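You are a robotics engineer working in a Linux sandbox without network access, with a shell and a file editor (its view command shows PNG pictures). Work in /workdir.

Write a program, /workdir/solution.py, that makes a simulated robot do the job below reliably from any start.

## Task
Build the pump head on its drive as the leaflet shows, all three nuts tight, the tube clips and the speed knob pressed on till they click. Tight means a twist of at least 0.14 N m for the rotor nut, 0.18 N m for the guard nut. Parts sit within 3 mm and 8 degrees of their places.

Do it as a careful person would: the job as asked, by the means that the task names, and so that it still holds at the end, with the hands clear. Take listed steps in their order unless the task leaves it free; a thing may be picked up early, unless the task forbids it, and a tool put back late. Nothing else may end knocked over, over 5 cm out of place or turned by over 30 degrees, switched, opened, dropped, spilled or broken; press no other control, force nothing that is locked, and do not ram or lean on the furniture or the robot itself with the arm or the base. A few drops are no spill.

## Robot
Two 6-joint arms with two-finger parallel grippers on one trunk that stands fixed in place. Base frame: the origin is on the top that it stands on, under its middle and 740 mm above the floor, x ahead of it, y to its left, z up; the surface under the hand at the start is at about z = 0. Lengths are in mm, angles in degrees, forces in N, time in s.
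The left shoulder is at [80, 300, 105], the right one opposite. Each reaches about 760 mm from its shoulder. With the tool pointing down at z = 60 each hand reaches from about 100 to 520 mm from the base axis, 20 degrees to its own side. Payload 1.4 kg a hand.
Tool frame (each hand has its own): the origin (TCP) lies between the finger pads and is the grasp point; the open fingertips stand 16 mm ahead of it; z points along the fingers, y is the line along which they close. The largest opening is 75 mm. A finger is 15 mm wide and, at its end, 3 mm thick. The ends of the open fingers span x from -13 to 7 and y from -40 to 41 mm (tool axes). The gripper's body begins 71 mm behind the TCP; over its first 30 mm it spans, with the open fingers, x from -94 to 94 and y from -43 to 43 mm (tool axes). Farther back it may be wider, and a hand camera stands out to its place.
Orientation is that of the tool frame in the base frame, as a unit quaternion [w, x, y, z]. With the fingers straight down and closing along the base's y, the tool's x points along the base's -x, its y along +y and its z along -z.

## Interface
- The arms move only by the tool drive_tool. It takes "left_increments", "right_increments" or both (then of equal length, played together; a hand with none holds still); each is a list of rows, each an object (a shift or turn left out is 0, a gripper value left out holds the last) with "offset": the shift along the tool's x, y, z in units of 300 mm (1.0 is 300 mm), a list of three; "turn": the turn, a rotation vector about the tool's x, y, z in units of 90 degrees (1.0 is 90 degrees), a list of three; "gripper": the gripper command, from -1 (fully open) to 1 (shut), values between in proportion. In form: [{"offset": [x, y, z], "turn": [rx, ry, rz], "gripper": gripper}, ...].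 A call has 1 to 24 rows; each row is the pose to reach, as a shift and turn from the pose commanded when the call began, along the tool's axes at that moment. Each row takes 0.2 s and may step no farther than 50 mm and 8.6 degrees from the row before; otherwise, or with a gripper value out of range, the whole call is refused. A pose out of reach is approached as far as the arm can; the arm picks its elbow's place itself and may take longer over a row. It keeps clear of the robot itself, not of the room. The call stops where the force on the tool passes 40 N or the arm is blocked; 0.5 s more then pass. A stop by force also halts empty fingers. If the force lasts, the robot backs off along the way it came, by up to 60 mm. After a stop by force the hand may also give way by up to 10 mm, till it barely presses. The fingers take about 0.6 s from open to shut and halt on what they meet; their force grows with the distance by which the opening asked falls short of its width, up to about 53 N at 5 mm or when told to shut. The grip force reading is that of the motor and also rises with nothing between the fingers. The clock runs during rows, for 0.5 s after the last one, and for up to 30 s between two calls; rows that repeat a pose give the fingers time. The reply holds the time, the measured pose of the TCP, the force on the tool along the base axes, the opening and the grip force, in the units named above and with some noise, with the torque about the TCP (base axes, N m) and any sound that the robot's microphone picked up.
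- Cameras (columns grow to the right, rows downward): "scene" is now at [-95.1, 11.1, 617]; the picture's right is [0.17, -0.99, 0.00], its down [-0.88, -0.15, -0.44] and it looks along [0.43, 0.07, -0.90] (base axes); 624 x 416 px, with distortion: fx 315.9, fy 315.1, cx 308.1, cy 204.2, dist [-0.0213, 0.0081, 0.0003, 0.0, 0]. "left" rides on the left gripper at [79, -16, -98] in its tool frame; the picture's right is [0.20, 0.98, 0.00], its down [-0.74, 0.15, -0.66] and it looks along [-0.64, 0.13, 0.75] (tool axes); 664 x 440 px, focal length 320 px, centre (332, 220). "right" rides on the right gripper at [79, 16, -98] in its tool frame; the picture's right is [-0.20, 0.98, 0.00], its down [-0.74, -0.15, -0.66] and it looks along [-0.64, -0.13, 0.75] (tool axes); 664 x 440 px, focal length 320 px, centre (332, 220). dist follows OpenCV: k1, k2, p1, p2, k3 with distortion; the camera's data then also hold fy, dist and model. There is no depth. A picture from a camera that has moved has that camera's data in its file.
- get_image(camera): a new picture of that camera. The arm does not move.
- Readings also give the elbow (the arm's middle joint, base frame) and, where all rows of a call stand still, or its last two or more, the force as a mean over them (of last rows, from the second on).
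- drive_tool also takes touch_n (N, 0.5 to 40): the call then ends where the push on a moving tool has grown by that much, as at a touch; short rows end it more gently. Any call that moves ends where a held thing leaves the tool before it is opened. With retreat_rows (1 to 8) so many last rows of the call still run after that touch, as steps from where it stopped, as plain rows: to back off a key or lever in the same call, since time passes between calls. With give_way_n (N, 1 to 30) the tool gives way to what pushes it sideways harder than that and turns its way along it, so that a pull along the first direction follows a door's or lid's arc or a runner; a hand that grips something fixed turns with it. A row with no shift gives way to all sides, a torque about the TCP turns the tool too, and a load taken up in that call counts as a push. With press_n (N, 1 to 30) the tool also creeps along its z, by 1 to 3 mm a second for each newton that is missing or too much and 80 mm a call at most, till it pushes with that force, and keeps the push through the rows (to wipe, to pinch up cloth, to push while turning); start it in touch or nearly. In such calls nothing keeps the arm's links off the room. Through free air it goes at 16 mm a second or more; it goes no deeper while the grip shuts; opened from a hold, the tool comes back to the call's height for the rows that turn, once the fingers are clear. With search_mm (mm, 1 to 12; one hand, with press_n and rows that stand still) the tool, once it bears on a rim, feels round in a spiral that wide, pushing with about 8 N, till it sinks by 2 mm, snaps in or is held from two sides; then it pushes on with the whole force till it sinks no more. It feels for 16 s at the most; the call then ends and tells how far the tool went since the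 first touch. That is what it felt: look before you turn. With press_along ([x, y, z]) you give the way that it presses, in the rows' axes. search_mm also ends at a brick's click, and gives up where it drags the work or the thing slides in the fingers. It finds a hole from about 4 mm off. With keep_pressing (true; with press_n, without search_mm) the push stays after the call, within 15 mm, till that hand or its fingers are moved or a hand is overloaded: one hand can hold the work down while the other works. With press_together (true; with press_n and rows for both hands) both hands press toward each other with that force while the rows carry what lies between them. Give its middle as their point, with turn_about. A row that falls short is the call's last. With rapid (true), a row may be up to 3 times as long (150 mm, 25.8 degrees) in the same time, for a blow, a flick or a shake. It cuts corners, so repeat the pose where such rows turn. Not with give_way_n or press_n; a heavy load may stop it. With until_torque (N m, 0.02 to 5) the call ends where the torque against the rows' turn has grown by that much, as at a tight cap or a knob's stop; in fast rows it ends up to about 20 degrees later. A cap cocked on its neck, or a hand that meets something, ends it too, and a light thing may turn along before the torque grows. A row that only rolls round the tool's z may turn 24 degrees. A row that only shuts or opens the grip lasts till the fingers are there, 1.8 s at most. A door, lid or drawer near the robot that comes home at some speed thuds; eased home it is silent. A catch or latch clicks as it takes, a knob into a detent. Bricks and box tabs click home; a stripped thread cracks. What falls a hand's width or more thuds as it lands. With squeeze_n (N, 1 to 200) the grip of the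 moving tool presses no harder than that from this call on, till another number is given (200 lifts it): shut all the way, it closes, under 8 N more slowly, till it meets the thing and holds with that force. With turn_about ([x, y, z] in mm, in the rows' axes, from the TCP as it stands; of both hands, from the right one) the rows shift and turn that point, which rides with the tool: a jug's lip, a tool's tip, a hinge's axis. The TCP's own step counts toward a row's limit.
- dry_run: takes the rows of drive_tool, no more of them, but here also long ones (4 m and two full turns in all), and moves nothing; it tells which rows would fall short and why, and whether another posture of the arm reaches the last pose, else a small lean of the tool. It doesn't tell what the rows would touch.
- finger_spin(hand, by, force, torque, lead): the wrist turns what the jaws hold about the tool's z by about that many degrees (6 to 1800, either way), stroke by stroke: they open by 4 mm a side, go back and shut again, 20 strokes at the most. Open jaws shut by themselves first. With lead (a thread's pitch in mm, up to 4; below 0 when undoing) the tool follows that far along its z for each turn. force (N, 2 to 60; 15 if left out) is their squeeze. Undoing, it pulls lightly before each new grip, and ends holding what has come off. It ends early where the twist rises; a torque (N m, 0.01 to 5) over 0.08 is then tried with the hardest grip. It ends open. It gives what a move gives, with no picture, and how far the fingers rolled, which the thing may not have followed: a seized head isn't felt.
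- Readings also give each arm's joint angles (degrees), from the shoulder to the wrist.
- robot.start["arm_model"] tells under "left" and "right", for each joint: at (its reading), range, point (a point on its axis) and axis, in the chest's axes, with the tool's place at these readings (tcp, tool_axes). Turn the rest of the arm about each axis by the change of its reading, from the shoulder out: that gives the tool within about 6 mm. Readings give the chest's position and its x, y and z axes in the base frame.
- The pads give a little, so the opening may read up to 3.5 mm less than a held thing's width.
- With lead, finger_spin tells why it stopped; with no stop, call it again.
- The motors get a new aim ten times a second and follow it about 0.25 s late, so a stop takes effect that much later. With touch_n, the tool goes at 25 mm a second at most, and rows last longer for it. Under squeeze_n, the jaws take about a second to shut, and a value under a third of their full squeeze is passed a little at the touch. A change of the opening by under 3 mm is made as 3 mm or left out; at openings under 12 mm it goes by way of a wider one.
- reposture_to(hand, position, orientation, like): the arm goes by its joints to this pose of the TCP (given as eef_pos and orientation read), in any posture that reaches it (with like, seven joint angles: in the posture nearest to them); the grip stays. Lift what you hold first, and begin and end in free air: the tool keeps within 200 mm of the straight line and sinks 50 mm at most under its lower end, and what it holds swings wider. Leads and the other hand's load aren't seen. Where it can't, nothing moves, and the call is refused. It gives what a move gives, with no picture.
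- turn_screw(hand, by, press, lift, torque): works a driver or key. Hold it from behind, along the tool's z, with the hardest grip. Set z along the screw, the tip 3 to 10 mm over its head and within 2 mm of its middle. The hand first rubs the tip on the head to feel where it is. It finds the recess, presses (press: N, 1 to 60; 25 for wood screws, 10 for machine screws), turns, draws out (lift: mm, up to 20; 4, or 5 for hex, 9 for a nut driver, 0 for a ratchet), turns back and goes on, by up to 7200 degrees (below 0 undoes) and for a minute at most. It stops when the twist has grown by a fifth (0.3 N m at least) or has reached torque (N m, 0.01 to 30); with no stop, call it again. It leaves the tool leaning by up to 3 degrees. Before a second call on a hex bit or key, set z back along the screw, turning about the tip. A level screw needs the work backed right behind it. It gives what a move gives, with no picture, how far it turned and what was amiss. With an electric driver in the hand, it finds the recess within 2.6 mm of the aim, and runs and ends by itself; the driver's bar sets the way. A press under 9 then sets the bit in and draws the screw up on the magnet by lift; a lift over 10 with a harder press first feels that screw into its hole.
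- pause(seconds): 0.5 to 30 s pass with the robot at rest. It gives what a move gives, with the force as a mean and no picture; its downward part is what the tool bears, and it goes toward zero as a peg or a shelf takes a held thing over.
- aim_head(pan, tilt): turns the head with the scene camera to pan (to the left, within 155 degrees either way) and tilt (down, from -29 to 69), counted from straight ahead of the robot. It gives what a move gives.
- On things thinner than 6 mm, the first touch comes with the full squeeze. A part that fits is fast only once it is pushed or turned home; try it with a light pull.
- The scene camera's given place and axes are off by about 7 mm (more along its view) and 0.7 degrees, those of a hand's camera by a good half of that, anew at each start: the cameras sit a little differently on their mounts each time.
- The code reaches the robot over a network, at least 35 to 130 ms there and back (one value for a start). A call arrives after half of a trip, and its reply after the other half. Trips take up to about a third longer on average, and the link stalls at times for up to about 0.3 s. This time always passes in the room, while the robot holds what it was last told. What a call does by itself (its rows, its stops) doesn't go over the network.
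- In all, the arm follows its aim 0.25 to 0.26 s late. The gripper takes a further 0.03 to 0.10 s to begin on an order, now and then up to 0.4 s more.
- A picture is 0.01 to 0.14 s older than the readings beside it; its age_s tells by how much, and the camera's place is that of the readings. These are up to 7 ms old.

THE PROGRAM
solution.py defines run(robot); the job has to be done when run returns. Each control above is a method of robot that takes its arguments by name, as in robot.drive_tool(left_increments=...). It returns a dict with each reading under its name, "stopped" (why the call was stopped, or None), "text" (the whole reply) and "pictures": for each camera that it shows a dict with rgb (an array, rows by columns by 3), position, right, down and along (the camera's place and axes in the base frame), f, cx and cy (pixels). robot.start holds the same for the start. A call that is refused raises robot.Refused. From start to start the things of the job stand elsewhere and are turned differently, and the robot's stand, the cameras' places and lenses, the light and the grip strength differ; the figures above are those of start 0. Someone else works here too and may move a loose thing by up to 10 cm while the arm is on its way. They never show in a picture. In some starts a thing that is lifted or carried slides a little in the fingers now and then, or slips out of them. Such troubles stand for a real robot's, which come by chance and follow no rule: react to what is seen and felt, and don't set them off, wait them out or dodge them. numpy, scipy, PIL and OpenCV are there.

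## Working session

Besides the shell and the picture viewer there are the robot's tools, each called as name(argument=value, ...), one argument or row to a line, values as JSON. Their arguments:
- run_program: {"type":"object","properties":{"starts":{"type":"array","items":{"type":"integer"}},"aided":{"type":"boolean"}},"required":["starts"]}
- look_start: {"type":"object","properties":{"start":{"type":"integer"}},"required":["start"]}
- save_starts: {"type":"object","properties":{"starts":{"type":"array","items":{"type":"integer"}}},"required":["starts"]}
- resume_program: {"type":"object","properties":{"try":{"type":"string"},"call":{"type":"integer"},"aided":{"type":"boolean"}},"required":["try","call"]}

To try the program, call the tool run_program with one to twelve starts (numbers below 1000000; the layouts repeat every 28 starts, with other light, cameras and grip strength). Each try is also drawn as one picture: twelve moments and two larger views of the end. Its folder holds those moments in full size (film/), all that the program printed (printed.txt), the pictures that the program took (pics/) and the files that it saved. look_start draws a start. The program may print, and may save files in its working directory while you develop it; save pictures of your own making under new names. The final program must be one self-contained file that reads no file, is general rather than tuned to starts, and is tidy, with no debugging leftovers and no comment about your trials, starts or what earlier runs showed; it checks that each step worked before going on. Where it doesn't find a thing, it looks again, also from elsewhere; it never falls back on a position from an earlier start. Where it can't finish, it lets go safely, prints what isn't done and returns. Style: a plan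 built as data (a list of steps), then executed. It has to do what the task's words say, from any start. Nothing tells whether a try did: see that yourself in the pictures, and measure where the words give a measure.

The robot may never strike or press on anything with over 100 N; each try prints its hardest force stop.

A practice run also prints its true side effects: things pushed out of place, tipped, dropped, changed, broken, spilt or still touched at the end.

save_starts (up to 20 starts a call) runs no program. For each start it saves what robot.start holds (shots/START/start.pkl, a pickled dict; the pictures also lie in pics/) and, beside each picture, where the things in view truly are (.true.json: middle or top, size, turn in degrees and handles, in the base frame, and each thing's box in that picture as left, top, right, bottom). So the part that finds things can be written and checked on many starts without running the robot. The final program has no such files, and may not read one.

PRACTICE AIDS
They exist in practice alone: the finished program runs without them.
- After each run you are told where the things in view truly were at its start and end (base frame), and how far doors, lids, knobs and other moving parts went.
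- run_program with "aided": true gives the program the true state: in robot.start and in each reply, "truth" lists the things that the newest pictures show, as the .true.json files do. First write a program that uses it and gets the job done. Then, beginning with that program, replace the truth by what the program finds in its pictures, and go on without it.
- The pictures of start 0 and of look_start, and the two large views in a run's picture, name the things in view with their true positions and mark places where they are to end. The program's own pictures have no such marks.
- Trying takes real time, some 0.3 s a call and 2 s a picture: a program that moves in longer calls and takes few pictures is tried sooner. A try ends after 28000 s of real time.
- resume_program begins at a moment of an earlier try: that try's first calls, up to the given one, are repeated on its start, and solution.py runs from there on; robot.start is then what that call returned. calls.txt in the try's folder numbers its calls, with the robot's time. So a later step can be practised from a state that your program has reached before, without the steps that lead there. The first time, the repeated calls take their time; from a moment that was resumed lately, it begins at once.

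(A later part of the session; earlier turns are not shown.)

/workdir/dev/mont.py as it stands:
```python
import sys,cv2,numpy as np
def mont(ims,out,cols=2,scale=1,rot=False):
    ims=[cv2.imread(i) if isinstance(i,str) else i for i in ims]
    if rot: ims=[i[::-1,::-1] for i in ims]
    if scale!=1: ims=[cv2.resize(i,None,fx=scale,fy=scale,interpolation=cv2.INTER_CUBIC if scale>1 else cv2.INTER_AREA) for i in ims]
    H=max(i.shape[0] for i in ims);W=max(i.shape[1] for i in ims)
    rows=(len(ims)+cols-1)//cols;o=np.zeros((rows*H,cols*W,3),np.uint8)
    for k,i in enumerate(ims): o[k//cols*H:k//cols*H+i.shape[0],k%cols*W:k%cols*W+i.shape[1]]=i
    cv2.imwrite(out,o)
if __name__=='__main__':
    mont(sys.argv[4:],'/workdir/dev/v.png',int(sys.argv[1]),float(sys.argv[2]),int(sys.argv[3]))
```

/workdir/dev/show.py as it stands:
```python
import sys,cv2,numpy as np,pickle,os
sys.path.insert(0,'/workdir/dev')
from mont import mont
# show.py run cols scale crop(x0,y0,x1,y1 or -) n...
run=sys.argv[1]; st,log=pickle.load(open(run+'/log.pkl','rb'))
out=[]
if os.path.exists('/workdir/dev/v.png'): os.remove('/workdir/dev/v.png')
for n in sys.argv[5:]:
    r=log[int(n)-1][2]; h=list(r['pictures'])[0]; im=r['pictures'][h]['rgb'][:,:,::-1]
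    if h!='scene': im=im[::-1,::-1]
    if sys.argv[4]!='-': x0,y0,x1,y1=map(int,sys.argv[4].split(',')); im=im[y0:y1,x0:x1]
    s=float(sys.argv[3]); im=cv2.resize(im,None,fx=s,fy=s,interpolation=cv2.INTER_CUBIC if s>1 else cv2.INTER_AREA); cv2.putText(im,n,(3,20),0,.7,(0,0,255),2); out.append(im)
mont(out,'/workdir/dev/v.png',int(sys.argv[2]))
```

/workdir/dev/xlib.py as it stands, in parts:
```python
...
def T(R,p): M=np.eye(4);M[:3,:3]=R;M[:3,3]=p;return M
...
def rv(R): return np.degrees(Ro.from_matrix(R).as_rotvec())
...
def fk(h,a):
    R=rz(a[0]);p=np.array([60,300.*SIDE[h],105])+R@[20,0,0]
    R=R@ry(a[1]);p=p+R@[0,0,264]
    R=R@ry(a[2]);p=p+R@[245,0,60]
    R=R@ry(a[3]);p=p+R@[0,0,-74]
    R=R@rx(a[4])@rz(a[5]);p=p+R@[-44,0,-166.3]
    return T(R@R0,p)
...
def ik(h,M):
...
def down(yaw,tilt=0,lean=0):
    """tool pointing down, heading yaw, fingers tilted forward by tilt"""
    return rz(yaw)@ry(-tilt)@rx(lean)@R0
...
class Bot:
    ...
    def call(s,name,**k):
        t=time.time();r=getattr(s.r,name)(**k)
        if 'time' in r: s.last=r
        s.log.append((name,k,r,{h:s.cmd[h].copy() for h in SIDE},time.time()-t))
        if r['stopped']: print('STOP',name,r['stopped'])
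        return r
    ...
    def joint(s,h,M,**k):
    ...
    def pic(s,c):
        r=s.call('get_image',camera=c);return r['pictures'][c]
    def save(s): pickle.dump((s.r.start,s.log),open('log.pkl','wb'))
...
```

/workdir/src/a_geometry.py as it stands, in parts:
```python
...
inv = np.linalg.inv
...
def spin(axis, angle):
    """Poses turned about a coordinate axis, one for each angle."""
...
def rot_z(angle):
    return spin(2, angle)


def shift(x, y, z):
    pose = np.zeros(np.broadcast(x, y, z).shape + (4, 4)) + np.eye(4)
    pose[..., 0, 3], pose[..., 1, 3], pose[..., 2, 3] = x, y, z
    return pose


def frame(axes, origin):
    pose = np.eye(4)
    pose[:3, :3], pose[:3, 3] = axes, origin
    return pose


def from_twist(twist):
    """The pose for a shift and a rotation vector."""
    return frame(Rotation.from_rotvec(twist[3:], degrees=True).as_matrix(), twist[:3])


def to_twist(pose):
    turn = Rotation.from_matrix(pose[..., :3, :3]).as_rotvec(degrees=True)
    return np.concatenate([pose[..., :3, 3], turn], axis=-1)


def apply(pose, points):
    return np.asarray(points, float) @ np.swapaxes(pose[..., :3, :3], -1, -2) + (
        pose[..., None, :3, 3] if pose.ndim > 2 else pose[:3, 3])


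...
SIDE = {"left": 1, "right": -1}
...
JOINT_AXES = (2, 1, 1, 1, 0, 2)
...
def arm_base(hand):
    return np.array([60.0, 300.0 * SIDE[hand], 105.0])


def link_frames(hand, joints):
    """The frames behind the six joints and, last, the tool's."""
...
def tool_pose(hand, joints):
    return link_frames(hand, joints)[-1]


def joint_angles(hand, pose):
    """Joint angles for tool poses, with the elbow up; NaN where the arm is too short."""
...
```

View /workdir/dev/v.png

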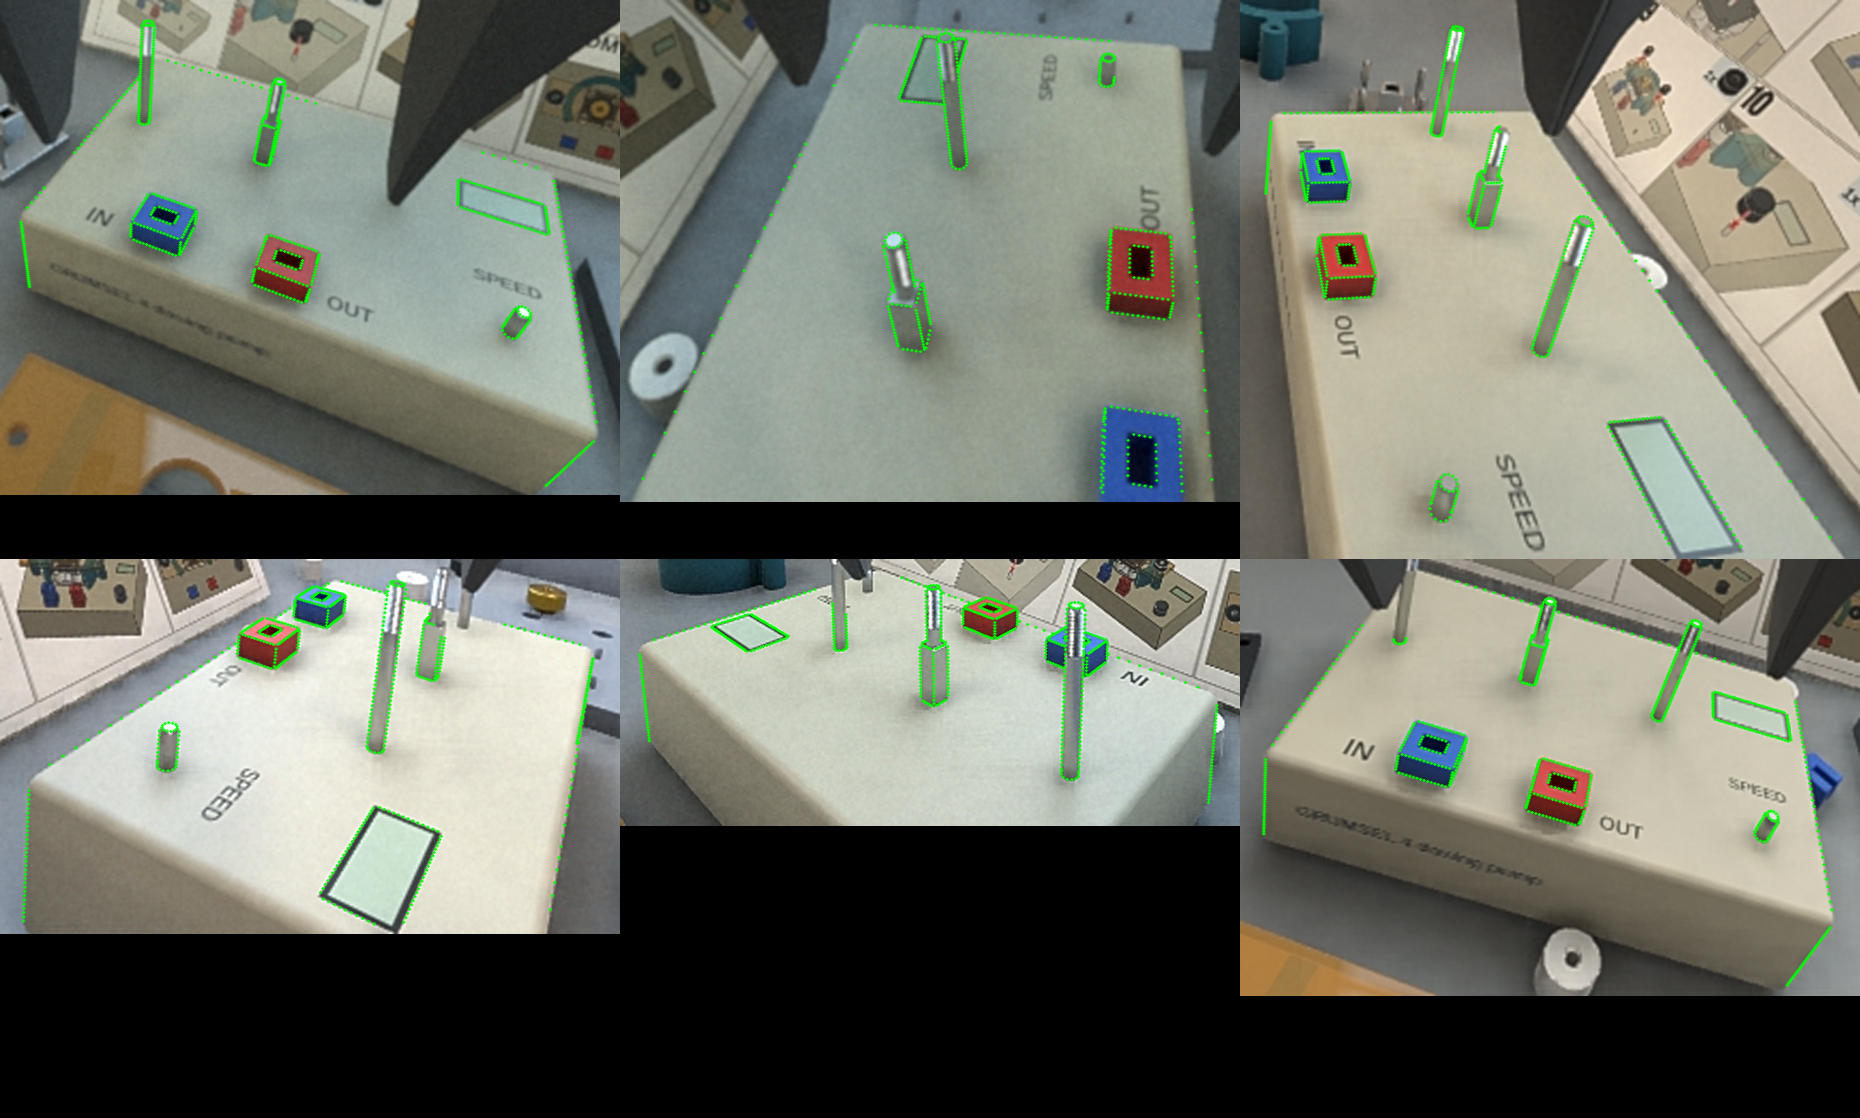

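```bash
cd /workdir/dev; cat > m_arm.py <<'E'
from edgefit import *
C=pickle.load(open('calib.pkl','rb'))
def readpose(r,h):
    w,x,y,z=r[h+'_orientation'];return frame(Rotation.from_quat([x,y,z,w]).as_matrix(),r[h+'_eef_pos'])
def gravity(h,q):
    """lever-like gravity torques, per joint, in units of ~1"""
    F=link_frames(h,q); masses=[(1,(0,0,130),1.0),(2,(130,0,40),1.0),(3,(20,0,-40),.45),(4,(0,0,-30),.4),(5,(0,0,-80),.75)]
    tau=np.zeros(6)
    for k,c,m in masses:
        c=apply(F[k],c)
        for j in range(k+1): tau[j]+=np.cross(c-F[j][:3,3],[0,0,-9.81e-3*m])@F[j][:3,JOINT_AXES[j]]
    return tau
def load(run,h):
    W,o=C[run]; o=[v for v in o if v['h']==h]
    mounts=[inv(readpose(v['r'],h))@v['cam'] for v in o]; m0=mounts[0]@from_twist(np.mean([to_twist(inv(mounts[0])@m) for m in mounts],0))
    for v in o: v['q']=joint_angles(h,v['cam']@inv(m0)); v['tau']=gravity(h,v['q']); v['e']=joint_angles(h,v['cmd'])-v['q']
    return W,o,m0
if __name__=='__main__':
 for run in C:
  for h in SIDE:
    W,o,m0=load(run,h)
    if run=='008_start6': print(m0, np.array([v['tau'] for v in o]).std(0), np.array([v['tau'] for v in o]).mean(0))
    E=np.array([to_twist(inv(v['cam']@inv(m0))@W@inv(v['M'])@inv(m0)) for v in o]); print(run,h,len(o),'raw err mean',E.mean(0),'std',E.std(0))
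    L=[np.linalg.cholesky(v['H']).T for v in o]
    def model(x,v,use):
        q=v['q']+x[:6]
        if 'flex' in use: q=q+x[6:12]*v['tau']
        if 'lash' in use: q=q+x[12:18]*np.tanh(v['tau']/.05)
        if 'dir' in use: q=q+x[18:24]*np.tanh(v['e']/.1)
        if 'gain' in use: q=q+x[33:39]*(v['q']-[0,20,0,-30,0,0])/60
        return tool_pose(h,q)@m0@from_twist(x[24:30])
    def err(x,v,use): return to_twist(inv(v['M'])@inv(model(x,v,use))@W@shift(x[30],x[31],0)@rot_z(x[32]))
    sig=np.r_[[3]*6,[1]*6,[1]*6,[1]*6,[3]*3,[.4]*3,.4,.4,.4,[1]*6]
    for use in ((),('flex',),('flex','lash'),('flex','lash','dir'),('flex','lash','dir','gain')):
        f=lambda x: np.r_[np.concatenate([err(x,v,use)/[.3,.3,.3,.15,.15,.1] for v in o]),x/sig]
        x=least_squares(f,np.zeros(39),loss='soft_l1',max_nfev=12).x; R=np.array([err(x,v,use) for v in o])
        print('  ',use,R.std(0))
    print('     off',x[:6],'flex',x[6:12],'\n     lash',x[12:18],'dir',x[18:24],'\n     mount',x[24:30],x[30:33],'gain',x[33:])
E
time python3 m_arm.py
```

```text
[[  0.2   -0.74  -0.64  78.64]
 [  0.98   0.15   0.13 -16.75]
 [ -0.    -0.66   0.75 -97.8 ]
 [  0.     0.     0.     1.  ]] [0.   2.02 0.19 0.22 0.11 0.  ] [0.   6.14 5.55 0.44 0.06 0.  ]
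008_start6 left 51 raw err mean [-7.5  -4.88 -0.53 -0.87 -4.02 -0.97] std [6.62 2.65 3.04 2.61 1.11 0.8 ]
   () [1.65 1.32 2.75 0.45 0.79 0.31]
   ('flex',) [2.42 2.98 1.19 0.63 0.51 0.22]
   ('flex', 'lash') [3.11 4.06 1.53 0.77 0.58 0.27]
   ('flex', 'lash', 'dir') [2.13 3.4  1.22 0.7  0.43 0.22]
   ('flex', 'lash', 'dir', 'gain') [2.18 3.63 1.58 0.74 0.43 0.23]
     off [-0.55 -0.01 -0.06 -0.35 -1.08  0.5 ] flex [ 0.    0.14 -0.32 -0.11 -0.05 -0.  ] 
     lash [ 0.   -0.01 -0.06 -0.35 -0.38 -0.  ] dir [-0.09 -0.04  0.01 -0.17 -0.48 -0.22] 
     mount [-0.1  -0.02  0.09 -0.43  0.01 -0.39] [-0.13  0.09 -0.5 ] gain [ 0.36  0.03 -0.02 -0.12  0.07 -0.27]
[[ -0.2   -0.74  -0.64  78.72]
 [  0.98  -0.15  -0.13  16.26]
 [  0.    -0.66   0.75 -98.16]
 [  0.     0.     0.     1.  ]] [0.   1.43 0.3  0.19 0.15 0.  ] [ 0.    7.64  5.83  0.75 -0.04 -0.  ]
008_start6 right 30 raw err mean [ 0.69  1.21 -0.06  2.42  0.55 -3.76] std [1.45 0.98 1.43 0.61 1.33 0.23]
   () [0.56 0.71 0.68 0.24 0.14 0.17]
   ('flex',) [0.59 0.68 0.6  0.23 0.15 0.17]
   ('flex', 'lash') [0.6  0.74 0.4  0.29 0.13 0.13]
   ('flex', 'lash', 'dir') [0.55 0.54 0.45 0.3  0.15 0.11]
   ('flex', 'lash', 'dir', 'gain') [0.48 0.49 0.65 0.25 0.15 0.13]
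     off [ 1.04 -0.05 -0.22  0.4  -2.61  1.36] flex [-0.    0.08 -0.02  0.23  0.11  0.  ] 
     lash [ 0.   -0.04 -0.19  0.34  0.07 -0.  ] dir [-0.08  0.01  0.02 -0.01  0.05 -0.09] 
     mount [ 0.5   0.3  -0.35 -0.43  0.91 -1.6 ] [ 0.22 -0.04  0.38] gain [-0.01 -0.17  0.49  0.1  -0.2   0.1 ]
008_start0 left 52 raw err mean [-1.95 -6.86 -5.44 -2.38 -2.06  2.87] std [4.9  3.49 2.04 1.97 1.32 1.21]
   () [0.83 0.89 0.94 0.11 0.21 0.1 ]
   ('flex',) [1.92 1.04 1.75 0.14 0.2  0.13]
   ('flex', 'lash') [0.93 0.56 0.44 0.23 0.16 0.18]
   ('flex', 'lash', 'dir') [2.05 1.05 1.17 0.21 0.33 0.18]
   ('flex', 'lash', 'dir', 'gain') [1.42 0.75 1.48 0.22 0.34 0.2 ]
     off [-0.69 -0.33 -0.06 -0.34  0.82 -0.24] flex [-0.    0.01 -0.12 -0.27  0.34  0.  ] 
     lash [-0.   -0.33 -0.06 -0.34  0.26 -0.  ] dir [-0.11  0.03 -0.11 -0.06 -0.1  -0.  ] 
     mount [-0.18 -0.07 -0.16 -0.12 -0.51  0.4 ] [ 0.02 -0.2  -0.3 ] gain [ 0.57  0.34  0.24 -0.31 -0.53  0.21]
008_start0 right 30 raw err mean [-4.36  3.18  3.31  1.53 -0.85  0.42] std [0.77 1.1  1.08 0.78 1.21 0.28]
   () [0.53 0.61 0.31 0.12 0.12 0.12]
   ('flex',) [0.56 0.58 0.32 0.13 0.13 0.13]
   ('flex', 'lash') [0.64 0.63 0.31 0.25 0.21 0.15]
   ('flex', 'lash', 'dir') [0.91 0.89 0.59 0.26 0.38 0.16]
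   ('flex', 'lash', 'dir', 'gain') [0.86 0.85 0.39 0.27 0.37 0.12]
     off [ 0.71  0.06 -0.05 -0.48 -2.2  -0.72] flex [ 0.    0.03  0.05 -0.14 -0.1   0.  ] 
     lash [-0.    0.06 -0.05 -0.48 -0.07 -0.  ] dir [-0.13  0.    0.03  0.02 -0.08 -0.04] 
     mount [ 0.4  -0.01  0.18 -0.42  0.4   0.2 ] [-0.15 -0.09  0.71] gain [ 0.25 -0.09  0.1  -0.16  0.13 -0.1 ]
008_start14 left 52 raw err mean [-0.94  2.    2.49 -0.79  1.16  0.96] std [2.96 4.1  1.24 1.49 0.32 0.47]
   () [0.8  0.73 0.58 0.11 0.15 0.13]
   ('flex',) [2.51 2.5  1.88 0.18 0.41 0.15]
   ('flex', 'lash') [1.38 2.21 1.65 0.41 0.16 0.18]
   ('flex', 'lash', 'dir') [1.95 2.63 1.8  0.36 0.3  0.19]
   ('flex', 'lash', 'dir', 'gain') [1.26 2.47 1.61 0.42 0.13 0.16]
     off [ 0.01  0.05  0.03  0.32 -0.1  -0.34] flex [ 0.    0.04  0.1   0.22 -0.06 -0.  ] 
     lash [-0.    0.05  0.03  0.32 -0.36  0.  ] dir [-0.19 -0.03 -0.01 -0.04 -0.14 -0.05] 
     mount [-0.03  0.15  0.08 -0.56 -0.24  0.29] [-0.   -0.06  0.31] gain [-0.11 -0.05 -0.08  0.12  0.08 -0.19]
008_start14 right 30 raw err mean [ 0.97  5.5  -7.21  0.29 -1.47  4.06] std [2.69 1.62 1.3  0.83 0.44 0.57]
   () [0.52 0.53 0.42 0.19 0.16 0.13]
   ('flex',) [2.13 1.56 0.94 0.39 0.23 0.19]
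   ('flex', 'lash') [1.75 1.5  0.64 0.46 0.13 0.24]
   ('flex', 'lash', 'dir') [1.67 1.55 1.05 0.44 0.18 0.19]
   ('flex', 'lash', 'dir', 'gain') [1.37 1.02 0.62 0.45 0.12 0.3 ]
     off [ 0.09 -0.77 -0.02 -0.13  0.51 -1.6 ] flex [-0.    0.06  0.03  0.29  0.32  0.  ] 
     lash [ 0.   -0.77 -0.02 -0.13  0.22  0.  ] dir [-0.01  0.05  0.03 -0.03 -0.02  0.09] 
     mount [ 0.11 -0.19 -0.39 -0.1  -0.87  0.93] [-0.14  0.37  1.  ] gain [ 0.43  0.85  0.05 -0.49 -0.46 -0.07]
real	1m32.573s
user	1m46.224s
sys	0m0.032s
```

```bash
cd /workdir/dev; cat > m_arm2.py <<'E'
from m_arm import *
def feats(o,use):
    q=np.array([v['q'] for v in o]);tau=np.array([v['tau'] for v in o]);e=np.array([v['e'] for v in o])
    F={'off':(q*0+1,3),'flex':(tau,1.5),'lash':(np.tanh(tau/.1),1),'dir':(np.tanh(e/.15),1),'gain':((q-[0,20,0,-30,0,0])/60,1),'sin':(np.sin(np.radians(q)),1),'cos':(np.cos(np.radians(q)),1),'sin2':(np.sin(np.radians(2*q)),1),'cos2':(np.cos(np.radians(2*q)),1)}
    return q,[F[u] for u in use]
def fit(W,o,m0,h,use,geo=0):
    q,F=feats(o,use); Mi=inv(np.array([v['M'] for v in o])); n=6*len(F)
    L=np.array([np.linalg.cholesky(inv(inv(v['H'])*1.0+np.diag([.1,.1,.1,.04,.04,.04])**2)).T for v in o])
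    sig=np.r_[np.concatenate([[s]*6 for f,s in F]),[3]*3,[.5]*3,.4,.4,.4,[geo+1e-4]*3,[geo/4+1e-4]*3]
    def err(x):
        qq=q+sum(f*x[6*i:6*i+6] for i,(f,s) in enumerate(F)); B=shift(*arm_base(h))
        return to_twist(Mi@inv(B@from_twist(x[n+9:])@inv(B)@tool_pose(h,qq)@m0@from_twist(x[n:n+6]))@W@shift(x[n+6],x[n+7],0)@rot_z(x[n+8]))
    x=np.zeros(len(sig)); w=np.ones(len(o))
    for it in range(6):
        f=lambda x: np.r_[(np.einsum('nij,nj->ni',L,err(x))*w[:,None]).ravel(),x/sig]
        r=f(x); J=np.array([(f(x+e*1e-4)-r)/1e-4 for e in np.eye(len(x))]).T; x=x-np.linalg.lstsq(J,r,rcond=None)[0]
        c=np.sum(np.einsum('nij,nj->ni',L,err(x))**2,1); w=1/np.sqrt(1+c/np.median(c)/4)
    R=err(x); return x,R,c,n
if __name__=='__main__':
 for run in C:
  for h in SIDE:
    W,o,m0=load(run,h); o=o[:30]; print(run,h)
    for use,geo in ((('off',),0),(('off','flex'),0),(('off','flex','lash'),0),(('off','flex','dir'),0),(('off','flex','gain'),0),(('off','flex'),2),(('off','flex','lash','dir'),0)):
        x,R,c,n=fit(W,o,m0,h,use,geo); print('  ',use,geo,np.median(abs(R),0)*1.48,'chi',np.median(c).round(1),c.max().round())
    print('   ',x[:n].reshape(-1,6).round(2).tolist(),x[n:n+9])
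E
python3 m_arm2.py
```

```text
008_start6 left
   ('off',) 0 [0.72 0.68 0.61 0.25 0.26 0.16] chi 66.7 210.0
   ('off', 'flex') 0 [0.82 0.33 0.4  0.29 0.27 0.22] chi 47.7 269.0
   ('off', 'flex', 'lash') 0 [0.77 0.33 0.41 0.31 0.25 0.22] chi 46.3 360.0
   ('off', 'flex', 'dir') 0 [0.62 0.54 0.37 0.29 0.27 0.13] chi 52.8 268.0
   ('off', 'flex', 'gain') 0 [0.66 0.58 0.41 0.3  0.18 0.29] chi 66.7 213.0
   ('off', 'flex') 2 [0.59 0.33 0.18 0.15 0.08 0.16] chi 24.7 229.0
   ('off', 'flex', 'lash', 'dir') 0 [0.67 0.46 0.35 0.29 0.25 0.14] chi 49.6 244.0
    [[-0.18, -1.84, 1.27, -1.07, -2.96, 0.65], [0.0, 0.14, -0.13, 0.69, 1.52, 0.0], [0.0, -0.2, 0.14, -2.95, 0.12, -0.0], [-0.08, 0.02, -0.02, -0.01, -0.0, 0.04]] [ 1.32 -0.92  4.4  -0.17  0.44  0.25  7.27  9.99 -0.89]
008_start6 right
   ('off',) 0 [0.4  0.81 0.6  0.27 0.15 0.21] chi 73.0 260.0
   ('off', 'flex') 0 [0.5  0.84 0.43 0.27 0.15 0.21] chi 70.9 289.0
   ('off', 'flex', 'lash') 0 [0.52 0.8  0.42 0.27 0.15 0.2 ] chi 71.4 273.0
   ('off', 'flex', 'dir') 0 [0.34 0.47 0.54 0.3  0.12 0.15] chi 42.7 569.0
   ('off', 'flex', 'gain') 0 [0.47 0.89 0.47 0.26 0.18 0.17] chi 59.1 286.0
   ('off', 'flex') 2 [0.47 0.78 0.33 0.13 0.09 0.16] chi 28.2 300.0
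   ('off', 'flex', 'lash', 'dir') 0 [0.42 0.56 0.5  0.29 0.14 0.14] chi 35.4 505.0
    [[1.01, 0.14, -0.37, 0.19, -2.39, 2.85], [0.0, 0.01, 0.09, 0.2, -0.06, 0.0], [0.0, 0.02, -0.04, 0.02, 0.14, -0.0], [-0.09, 0.02, 0.04, 0.02, 0.06, -0.03]] [ 3.7   1.11 -1.72 -0.41 -0.23 -0.6   0.92 -0.7   0.3 ]
008_start0 left
   ('off',) 0 [0.43 0.59 0.5  0.18 0.27 0.1 ] chi 51.4 160.0
   ('off', 'flex') 0 [0.36 0.45 0.33 0.3  0.21 0.16] chi 34.8 215.0
   ('off', 'flex', 'lash') 0 [0.38 0.55 0.31 0.3  0.24 0.16] chi 34.8 252.0
   ('off', 'flex', 'dir') 0 [0.32 0.5  0.36 0.34 0.22 0.11] chi 31.1 140.0
   ('off', 'flex', 'gain') 0 [0.43 0.5  0.36 0.3  0.17 0.16] chi 34.4 183.0
   ('off', 'flex') 2 [0.34 0.45 0.27 0.15 0.11 0.16] chi 24.3 143.0
   ('off', 'flex', 'lash', 'dir') 0 [0.41 0.42 0.32 0.33 0.22 0.1 ] chi 33.9 159.0
    [[-1.83, -1.67, 1.12, -1.94, 1.19, -1.79], [-0.0, 0.13, -0.05, 0.22, 0.67, 0.0], [0.0, -0.19, 0.12, -1.46, 0.1, -0.0], [-0.0, -0.01, -0.0, -0.02, 0.06, 0.07]] [-2.41  0.43 -3.43 -0.53  0.16  0.41 -3.84 -4.96 -1.87]
008_start0 right
   ('off',) 0 [0.42 0.52 0.36 0.11 0.14 0.14] chi 27.4 174.0
   ('off', 'flex') 0 [0.36 0.58 0.19 0.12 0.12 0.15] chi 28.5 141.0
   ('off', 'flex', 'lash') 0 [0.42 0.58 0.2  0.11 0.13 0.16] chi 33.2 144.0
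   ('off', 'flex', 'dir') 0 [0.35 0.52 0.2  0.12 0.11 0.09] chi 27.3 116.0
   ('off', 'flex', 'gain') 0 [0.35 0.64 0.14 0.12 0.1  0.13] chi 28.9 123.0
   ('off', 'flex') 2 [0.41 0.61 0.21 0.13 0.09 0.12] chi 23.8 145.0
   ('off', 'flex', 'lash', 'dir') 0 [0.48 0.45 0.21 0.11 0.11 0.11] chi 25.6 123.0
    [[1.03, -0.69, 0.4, -1.07, -2.35, -1.48], [0.0, 0.04, 0.0, 0.34, 0.41, -0.0], [-0.0, -0.08, 0.04, -0.05, 0.07, 0.0], [-0.08, 0.01, 0.0, -0.02, 0.01, -0.07]] [ 3.12 -1.01  4.69 -0.08  0.05 -0.14  0.28 -0.26 -0.04]
008_start14 left
   ('off',) 0 [0.74 0.55 0.65 0.39 0.22 0.15] chi 88.6 452.0
   ('off', 'flex') 0 [0.69 0.51 0.54 0.31 0.2  0.19] chi 73.0 392.0
   ('off', 'flex', 'lash') 0 [0.76 0.54 0.54 0.29 0.2  0.19] chi 69.9 365.0
   ('off', 'flex', 'dir') 0 [0.57 0.72 0.48 0.35 0.18 0.12] chi 47.2 289.0
   ('off', 'flex', 'gain') 0 [0.58 0.38 0.53 0.26 0.2  0.1 ] chi 75.2 302.0
   ('off', 'flex') 2 [0.65 0.53 0.26 0.15 0.09 0.19] chi 42.5 209.0
   ('off', 'flex', 'lash', 'dir') 0 [0.49 0.62 0.47 0.34 0.18 0.12] chi 44.9 405.0
    [[1.13, -0.04, 0.39, 1.28, -1.01, -0.78], [0.0, 0.02, -0.0, 0.54, -0.25, -0.0], [0.0, -0.0, 0.04, 0.12, 0.19, -0.0], [-0.16, 0.0, -0.01, -0.02, -0.11, -0.04]] [-5.89  2.15  3.34 -0.63 -0.01  0.47 -1.26 -1.3   0.69]
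008_start14 right
   ('off',) 0 [0.54 0.65 0.46 0.14 0.18 0.14] chi 41.9 187.0
   ('off', 'flex') 0 [0.5  0.71 0.35 0.23 0.19 0.17] chi 47.9 199.0
   ('off', 'flex', 'lash') 0 [0.49 0.56 0.32 0.26 0.21 0.18] chi 36.7 180.0
   ('off', 'flex', 'dir') 0 [0.43 0.65 0.36 0.24 0.18 0.14] chi 33.5 198.0
   ('off', 'flex', 'gain') 0 [0.43 0.75 0.33 0.23 0.14 0.18] chi 49.5 192.0
   ('off', 'flex') 2 [0.39 0.54 0.29 0.09 0.12 0.14] chi 21.5 106.0
   ('off', 'flex', 'lash', 'dir') 0 [0.39 0.6  0.32 0.24 0.15 0.13] chi 34.8 167.0
    [[0.25, -0.98, 0.47, -1.8, 0.67, -3.77], [0.0, 0.08, 0.06, 0.09, 0.06, -0.0], [0.0, -0.11, 0.05, -0.36, 0.13, 0.0], [-0.06, -0.0, -0.01, -0.02, -0.01, -0.07]] [-0.45  3.87 -5.08 -0.04 -0.47 -0.23 -3.78  4.34  0.52]
```

```bash
cd /workdir/dev; cat > m_arm3.py <<'E'
from m_arm import *
from m_arm2 import feats
links=lambda h:(arm_base(h),(20,0,0),(0,0,264),(245,0,60),(0,0,-74),(0,0,0))
def fk2(h,q,g):
    P=np.eye(4)
    for i,(l,a) in enumerate(zip(links(h),JOINT_AXES)): P=P@shift(*l)@from_twist(g[i])@spin(a,q[:,i])
    return P@DOWN@shift(*TOOL_OFFSET)
def fit(W,o,m0,h,use,gs):
    q,F=feats(o,use); Mi=inv(np.array([v['M'] for v in o])); n=6*len(F)
    L=np.array([np.linalg.cholesky(inv(inv(v['H'])*1.0+np.diag([.25,.25,.2,.05,.05,.08])**2)).T for v in o])
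    sig=np.r_[np.concatenate([[s]*6 for f,s in F]),[3]*3,[.5]*3,.4,.4,.4,np.ravel(gs)+1e-4]
    def err(x):
        qq=q+sum(f*x[6*i:6*i+6] for i,(f,s) in enumerate(F))
        return to_twist(Mi@inv(fk2(h,qq,x[n+9:].reshape(6,6))@m0@from_twist(x[n:n+6]))@W@shift(x[n+6],x[n+7],0)@rot_z(x[n+8]))
    x=np.zeros(len(sig)); w=np.ones(len(o))
    for it in range(4):
        f=lambda x: np.r_[(np.einsum('nij,nj->ni',L,err(x))*w[:,None]).ravel(),x/sig]
        r=f(x); J=np.array([(f(x+e*1e-5)-r)/1e-5 for e in np.eye(len(x))]).T; x=x-np.linalg.lstsq(J,r,rcond=None)[0]
        c=np.sum(np.einsum('nij,nj->ni',L,err(x))**2,1); w=1/np.sqrt(1+c/np.median(c)/8)
    ev=c.sum()+np.sum((x/sig)**2)+np.linalg.slogdet((J*sig).T@(J*sig))[1]
    return x,err(x),ev,n
data=[(run,h,*load(run,h)) for run in C for h in SIDE]
def G(bt=0,br=0,lt=0,lr=0): return [[bt]*3+[br]*3]+[[lt]*3+[lr]*3]*5
for use,g in ((('off',),{}),(('off',),dict(bt=3)),(('off',),dict(br=.4)),(('off',),dict(bt=3,br=.4)),(('off','flex'),dict(bt=3,br=.4)),(('off','flex','dir'),dict(bt=3,br=.4)),(('off','flex','dir'),dict(bt=3,br=.4,lt=1)),(('off','flex','dir'),dict(bt=3,br=.4,lr=.3)),(('off','flex','dir','gain'),dict(bt=3,br=.4)),(('off','flex','dir','lash'),dict(bt=3,br=.4)),(('off','flex','dir','sin','cos'),dict(bt=3,br=.4))):
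    rs=[fit(W,o[:30],m0,h,use,G(**g)) for run,h,W,o,m0 in data]
    print(use,g,np.array([r[2] for r in rs]).round(),np.concatenate([r[1] for r in rs]).std(0))
    if use==('off','flex','dir') and len(g)==2:
        for x,R,ev,n in rs: print('    ',x[:n+6],x[n+9:n+15])
E
python3 m_arm3.py
```

```text
('off',) {} [2940. 1133. 1529.  602. 1203. 1202.] [0.65 0.68 0.69 0.19 0.17 0.14]
('off',) {'bt': 3} [ 903. 1115.  678.  589. 1118.  745.] [0.61 0.61 0.54 0.19 0.16 0.14]
('off',) {'br': 0.4} [2499.  677. 1318.  565.  757.  874.] [0.59 0.61 0.57 0.11 0.11 0.14]
('off',) {'bt': 3, 'br': 0.4} [598. 663. 525. 560. 691. 474.] [0.55 0.59 0.34 0.11 0.1  0.13]
('off', 'flex') {'bt': 3, 'br': 0.4} [590. 621. 456. 515. 635. 461.] [0.51 0.55 0.25 0.11 0.08 0.13]
('off', 'flex', 'dir') {'bt': 3, 'br': 0.4} [572. 514. 487. 466. 475. 433.] [0.43 0.48 0.24 0.1  0.08 0.1 ]
     [ 0.3  -0.49 -1.17 -3.58 -3.09  0.81 -0.    0.03  0.07  0.15  0.77  0.   -0.1  -0.   -0.01 -0.02 -0.02 -0.01  2.45  0.25  3.47 -0.11  0.27 -0.  ] [-16.13   7.79  -3.1    0.65  -0.24   0.01]
     [ 0.97  0.23 -0.78  0.64 -2.31  2.39  0.    0.04  0.08  0.28  0.41 -0.   -0.1  -0.02 -0.01 -0.02  0.02 -0.07  1.28  1.51 -2.88 -0.51  0.17 -0.05] [ 1.26  2.26 -3.   -0.42 -0.97  0.02]
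     [-0.85 -0.4  -0.62 -3.16  1.1  -1.62  0.    0.07  0.12  0.13  0.93 -0.   -0.02 -0.    0.   -0.    0.02  0.04 -1.67 -0.08 -1.85 -0.41  0.05  0.24] [-11.99   0.91  -0.32   0.07  -0.71  -0.02]
     [ 1.01 -0.79 -0.68 -0.66 -2.31 -1.52  0.    0.04  0.1   0.19  0.39 -0.   -0.09 -0.   -0.   -0.01 -0.01 -0.08  2.55 -0.03  3.94 -0.05  0.14 -0.01] [-0.32 -0.47 -2.58 -0.32 -0.04  0.02]
     [ 0.71 -0.06 -0.36  1.99 -1.3  -0.45  0.    0.05  0.12  0.17  0.72 -0.   -0.14 -0.01 -0.   -0.03 -0.09 -0.04 -4.8   3.59  1.84 -0.59 -0.17  0.23] [ 5.32 -0.22 -4.04  0.29 -0.91  0.01]
     [ 0.04 -0.01 -0.72 -2.08  0.72 -4.06 -0.    0.02  0.13  0.09  0.26  0.   -0.08  0.01  0.02 -0.   -0.04 -0.1  -1.98  2.84 -4.1  -0.12 -0.22  0.11] [-8.13 -5.26  1.3  -0.57 -0.39  0.  ]
('off', 'flex', 'dir') {'bt': 3, 'br': 0.4, 'lt': 1} [566. 499. 487. 467. 465. 437.] [0.42 0.45 0.23 0.1  0.07 0.1 ]
('off', 'flex', 'dir') {'bt': 3, 'br': 0.4, 'lr': 0.3} [550. 510. 448. 462. 483. 446.] [0.41 0.44 0.24 0.1  0.07 0.09]
('off', 'flex', 'dir', 'gain') {'bt': 3, 'br': 0.4} [566. 518. 500. 469. 462. 445.] [0.42 0.45 0.24 0.1  0.07 0.09]
('off', 'flex', 'dir', 'lash') {'bt': 3, 'br': 0.4} [575. 497. 487. 470. 459. 419.] [0.43 0.45 0.24 0.1  0.07 0.09]
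('off', 'flex', 'dir', 'sin', 'cos') {'bt': 3, 'br': 0.4} [570. 510. 511. 464. 439. 456.] [0.4  0.42 0.23 0.1  0.07 0.09]
```

```bash
cd /workdir/dev
python3 - <<'E'
from m_arm import *
for run in ('008_start6','008_start0'):
    st,log=pickle.load(open(f'/workdir/runs/{run}/log.pkl','rb'))
    W,o,m0=load(run,'left'); o=o[29:]
    t0=(W@inv(o[0]['M'])@inv(m0))[:3,3]; r0=(o[0]['cam']@inv(m0))[:3,3]; c0=o[0]['cmd'][:3,3]
    for v in o[:12]+o[12::2]: print(v['cmd'][:3,3]-c0,(v['cam']@inv(m0))[:3,3]-r0,(W@inv(v['M'])@inv(m0))[:3,3]-t0,v['e'],v['r']['left_force'])
    for h in SIDE:
        e=np.array([v['e'] for v in load(run,h)[1][:30]]); print(h,'err mean',e.mean(0),'std',e.std(0),'max',abs(e).max(0))
E
cd ..; python3 - <<'E'
import pickle
st,log=pickle.load(open('runs/008_start14/log.pkl','rb'))
print([(i+1,list(l[2]['pictures'])[0]) for i,l in enumerate(log) if l[0]=='get_image' and (i<24 or i>245)])
print([(l[2]['left_opening'],l[2]['left_finger_force']) for l in log[10:22] if l[0]=='drive_tool'])
E
python3 dev/show.py runs/008_start14 3 0.9 - 13 17 21 249 250 254
```

```text
[0. 0. 0.] [0. 0. 0.] [0. 0. 0.] [ 0.1   0.19 -0.08  0.23  0.23 -0.62] [-0.1, 0.6, 0.8]
[1. 0. 0.] [0.84 0.07 0.44] [ 0.48 -0.21  0.34] [ 0.11  0.24 -0.06  0.18  0.22 -0.58] [-2.0, 1.5, -1.6]
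[2. 0. 0.] [ 1.65 -0.15 -0.5 ] [ 1.05 -0.7  -0.52] [ 0.16  0.21 -0.23  0.28  0.22 -0.57] [-1.0, 0.7, 0.1]
[3. 0. 0.] [ 2.63  0.09 -0.32] [ 1.91 -1.18 -0.54] [ 0.14  0.32 -0.34  0.35  0.21 -0.53] [0.8, -1.5, 0.0]
[4. 0. 0.] [ 2.73  0.01 -0.39] [ 2.07 -1.18 -0.5 ] [ 0.25  0.47 -0.56  0.39  0.19 -0.52] [-0.3, 0.2, -0.5]
[3. 0. 0.] [ 2.73  0.01 -0.37] [ 2.05 -1.18 -0.55] [ 0.15  0.27 -0.29  0.32  0.2  -0.43] [0.2, 0.5, -0.1]
[2. 0. 0.] [ 2.75  0.   -0.39] [ 2.05 -1.18 -0.56] [ 0.06  0.06 -0.01  0.23  0.21 -0.28] [1.2, 0.5, 0.6]
[1. 0. 0.] [ 2.46 -0.19 -0.61] [ 1.98 -1.11 -0.59] [ 0.01 -0.11  0.17  0.2   0.22 -0.2 ] [0.1, 0.1, 1.0]
[0. 0. 0.] [ 0.92  0.46 -1.75] [ 0.88 -0.21 -1.85] [-0.02 -0.15 -0.04  0.15  0.24 -0.12] [-0.1, 0.0, 1.0]
[-1.  0.  0.] [ 0.44  0.31 -2.11] [ 0.41  0.07 -2.2 ] [-0.06 -0.33  0.12  0.11  0.26 -0.1 ] [1.2, -0.6, 0.8]
[-2.  0.  0.] [-0.51  0.44 -2.25] [-0.15  0.4  -2.42] [-0.09 -0.36  0.13  0.08  0.27 -0.08] [0.6, 0.2, 0.5]
[-2.  1.  0.] [-0.95  1.37 -2.45] [-1.09  0.92 -2.48] [-0.02 -0.27 -0.05  0.17  0.24 -0.16] [0.8, -0.5, 0.9]
[-2.  2.  0.] [-0.82  1.58 -2.47] [-1.03  0.94 -2.44] [ 0.06 -0.42  0.16  0.12  0.23 -0.28] [-0.1, -0.1, -0.6]
[-2.  4.  0.] [-2.29  3.58 -2.05] [-2.72  2.36 -2.27] [ 0.2  -0.14 -0.12  0.14  0.22 -0.49] [0.9, -0.4, 0.8]
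[-2.  4.  0.] [-2.08  4.12 -2.12] [-2.69  2.97 -2.35] [ 0.12 -0.15 -0.13  0.1   0.22 -0.32] [-0.7, 0.3, -0.6]
[-2.  2.  0.] [-2.36  3.25 -2.06] [-2.54  2.87 -2.14] [ 0.01  0.15 -0.51  0.23  0.23 -0.11] [0.3, -0.4, -0.2]
[-2.  0.  0.] [-2.36  2.38 -1.03] [-2.35  2.26 -1.34] [-0.14  0.45 -0.67  0.28  0.24 -0.  ] [-0.5, 0.4, -0.9]
left err mean [ 0.01 -0.02 -0.03  0.02  0.06 -0.09] std [0.29 0.28 0.31 0.34 0.38 0.34] max [0.87 0.49 0.73 0.75 0.9  0.71]
right err mean [ 0.01  0.09 -0.18  0.05 -0.03 -0.04] std [0.21 0.52 0.61 0.4  0.3  0.33] max [0.39 0.98 1.47 0.77 0.58 0.5 ]
[0. 0. 0.] [0. 0. 0.] [0. 0. 0.] [ 0.17  0.43 -0.09  0.2  -0.21 -0.35] [-1.0, 0.2, 0.8]
[1. 0. 0.] [ 0.87  0.81 -0.61] [ 0.96  1.26 -1.  ] [ 0.01  0.41 -0.19  0.15 -0.17 -0.18] [0.0, -0.1, -0.4]
[2. 0. 0.] [ 1.24  0.48 -2.12] [ 1.54  1.09 -2.56] [ 0.09  0.33 -0.41  0.23 -0.18 -0.2 ] [-1.3, 0.3, -0.7]
[3. 0. 0.] [ 1.92 -0.67 -2.54] [ 2.6   1.01 -3.05] [ 0.31  0.25 -0.42  0.26 -0.18 -0.3 ] [0.9, 0.1, 1.1]
[4. 0. 0.] [ 2.62 -0.76 -2.86] [ 3.38  0.86 -3.44] [ 0.33  0.3  -0.54  0.32 -0.19 -0.34] [0.2, -0.1, -0.1]
[5. 0. 0.] [ 3.95 -0.87 -2.51] [ 4.54  0.66 -2.91] [ 0.35  0.27 -0.45  0.32 -0.2  -0.34] [0.3, 0.9, -0.2]
[4. 0. 0.] [ 4.23 -0.4  -2.51] [ 4.75  0.62 -2.92] [ 0.22  0.09 -0.28  0.38 -0.18 -0.29] [0.8, -0.6, 0.0]
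[3. 0. 0.] [ 4.25 -0.28 -2.4 ] [ 4.8   0.68 -2.86] [ 0.17 -0.13 -0.05  0.34 -0.18 -0.24] [0.3, -0.3, 0.4]
[2. 0. 0.] [ 3.68 -0.53 -2.35] [ 4.31  0.67 -2.78] [ 0.2  -0.2   0.03  0.37 -0.17 -0.22] [2.5, -0.2, 1.3]
[1. 0. 0.] [ 2.82 -0.21 -1.75] [ 3.45  0.87 -1.85] [ 0.14 -0.08  0.03  0.4  -0.17 -0.19] [0.2, -0.4, 0.3]
[0. 0. 0.] [ 2.17 -0.51 -1.49] [ 2.94  0.93 -1.86] [ 0.18 -0.17  0.16  0.36 -0.14 -0.13] [0.4, 0.4, 1.4]
[-1.  0.  0.] [ 0.29  0.74 -2.3 ] [ 0.79  1.28 -2.62] [-0.03  0.01 -0.18  0.38 -0.12 -0.05] [0.5, 0.3, 1.4]
[-1.  1.  0.] [ 0.55  1.29 -2.42] [ 0.74  1.3  -2.81] [ 0.07 -0.02 -0.17  0.5  -0.18 -0.2 ] [-0.6, -0.3, -1.4]
[-1.  3.  0.] [ 1.13  2.64 -2.81] [ 1.12  3.21 -2.87] [ 0.25 -0.03 -0.25  0.8  -0.36 -0.36] [-0.1, -0.6, 0.1]
[-1.  5.  0.] [ 0.91  5.38 -2.93] [ 0.97  5.78 -3.15] [ 0.14 -0.02 -0.26  0.67 -0.37 -0.22] [0.3, -0.6, -0.1]
[-1.  3.  0.] [ 0.03  3.66 -2.73] [ 0.93  5.78 -3.17] [ 0.07  0.05 -0.27  0.41 -0.25  0.07] [1.7, 1.0, 0.5]
[-1.  1.  0.] [ 0.01  3.3  -3.03] [ 0.68  5.03 -3.31] [-0.3  -0.01 -0.26  0.18 -0.08  0.39] [1.0, 0.8, -0.1]
[-1. -1.  0.] [-1.17  0.94 -2.91] [-0.38  2.67 -3.4 ] [-0.26  0.01 -0.25 -0.08  0.04  0.32] [0.4, -0.8, 0.4]
left err mean [ 0.15  0.13 -0.21  0.23 -0.08 -0.18] std [0.31 0.33 0.5  0.42 0.32 0.41] max [0.75 1.02 1.51 1.06 0.68 0.91]
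right err mean [ 0.06 -0.05 -0.09  0.09  0.04 -0.04] std [0.29 0.46 0.69 0.46 0.29 0.34] max [0.78 1.11 1.85 1.15 0.62 0.71]
[(6, 'scene'), (8, 'scene'), (10, 'scene'), (13, 'left'), (15, 'left'), (17, 'left'), (19, 'left'), (21, 'left'), (24, 'left'), (249, 'left'), (250, 'right'), (251, 'scene'), (254, 'left'), (255, 'right'), (256, 'scene'), (259, 'left'), (260, 'right'), (261, 'scene')]
[(75.0, 0.1), (75.0, 0.0), (52.9, 0.1), (29.9, 0.0), (15.0, 0.0), (0.0, 39.5), (75.0, 0.1)]
```

View /workdir/dev/v.png

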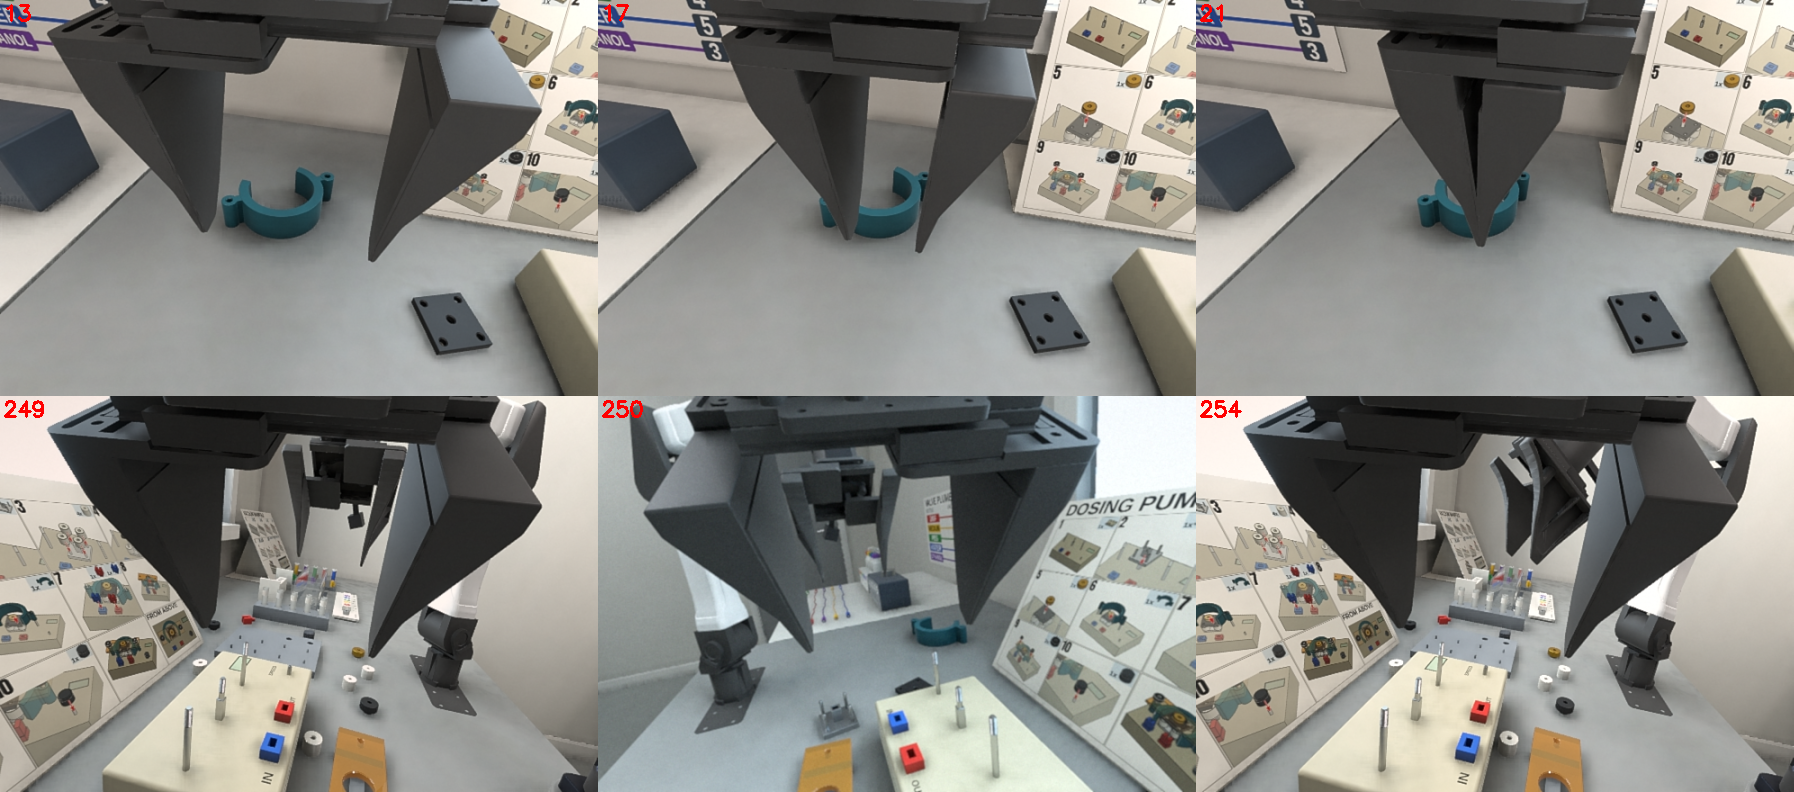

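```bash
cd /workdir; cat > solution.py <<'E'
import sys; sys.path.insert(0,'/workdir/dev')
from xlib import *
def run(robot):
    b=Bot(robot); t0=time.time(); rng=np.random.default_rng(2)
    def both(paths,**k):
        kw={}
        for h in SIDE:
            C=inv(b.cmd[h]); kw[h+'_increments']=[{'offset':[float(x) for x in (C@P)[:3,3]/300],'turn':[float(x) for x in rv((C@P)[:3,:3])/90]} for P in paths[h]]; b.cmd[h]=paths[h][-1]
        return b.call('drive_tool',**kw,**k)
    try:
        b.joint('right',T(down(60,45),[300,-200,250]))
        for yl,tl,tgt,dist,yr,trr in ((0,20,(-20,0,-30),215,90,55),(0,20,(-20,0,-90),260,90,60),(-30,20,(-20,0,-30),230,100,50),(40,20,(-20,0,-30),230,70,45),(-90,35,(-20,0,-30),230,90,55),(-90,35,(0,0,-60),260,90,70),(50,20,(0,0,-60),260,100,60)):
            L=T(down(yl,tl),[290,110,190]); 
            if b.joint('left',L) is None: continue
            R=down(yr,trr); C=R@b.cam['right'][:3,:3]; ray=C@[0,-.33,1]
            M=T(R,(L@[*tgt,1])[:3]-ray*dist-R@b.cam['right'][:3,3]); print(M[:3,3])
            if M[2,3]>185 and b.joint('right',M): b.pic('right')
        b.joint('right',T(down(30,20),[330,-130,170])); b.joint('left',T(down(-30,20),[330,160,170]))
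        home={h:ik(h,b.cmd[h]) for h in SIDE}; cur={h:home[h].copy() for h in SIDE}
        for i in range(90):
            for h in SIDE: cur[h]=cur[h]+rng.choice([-1,1],6)*rng.choice([0,.1,.2,.3,.5,.8,1.2,2],6)-.15*(cur[h]-home[h])
            both({h:[fk(h,cur[h])] for h in SIDE})
        for amp in (1.5,1.0):
          for i in range(12):
            for h in SIDE: cur[h]=home[h]+rng.normal(0,.7,6)
            both({h:[fk(h,cur[h]+amp*s*np.array([.7,1,-1,1,1,1])) for s in (1,1,-.8,-.8,.6,.6,-.45,-.45,.3,.3,-.15,-.15,0)] for h in SIDE})
        for i in range(12):
            for h in SIDE: cur[h]=home[h]+rng.normal(0,.7,6)
            both({h:[fk(h,cur[h]+s*np.array([.7,1,-1,1,1,1])) for s in (2,2,1.6,1.2,.8,.4,0)] for h in SIDE})
    finally:
        b.save(); print('t1',time.time()-t0,b.last['time'])
E
```

```text
(no output)
```

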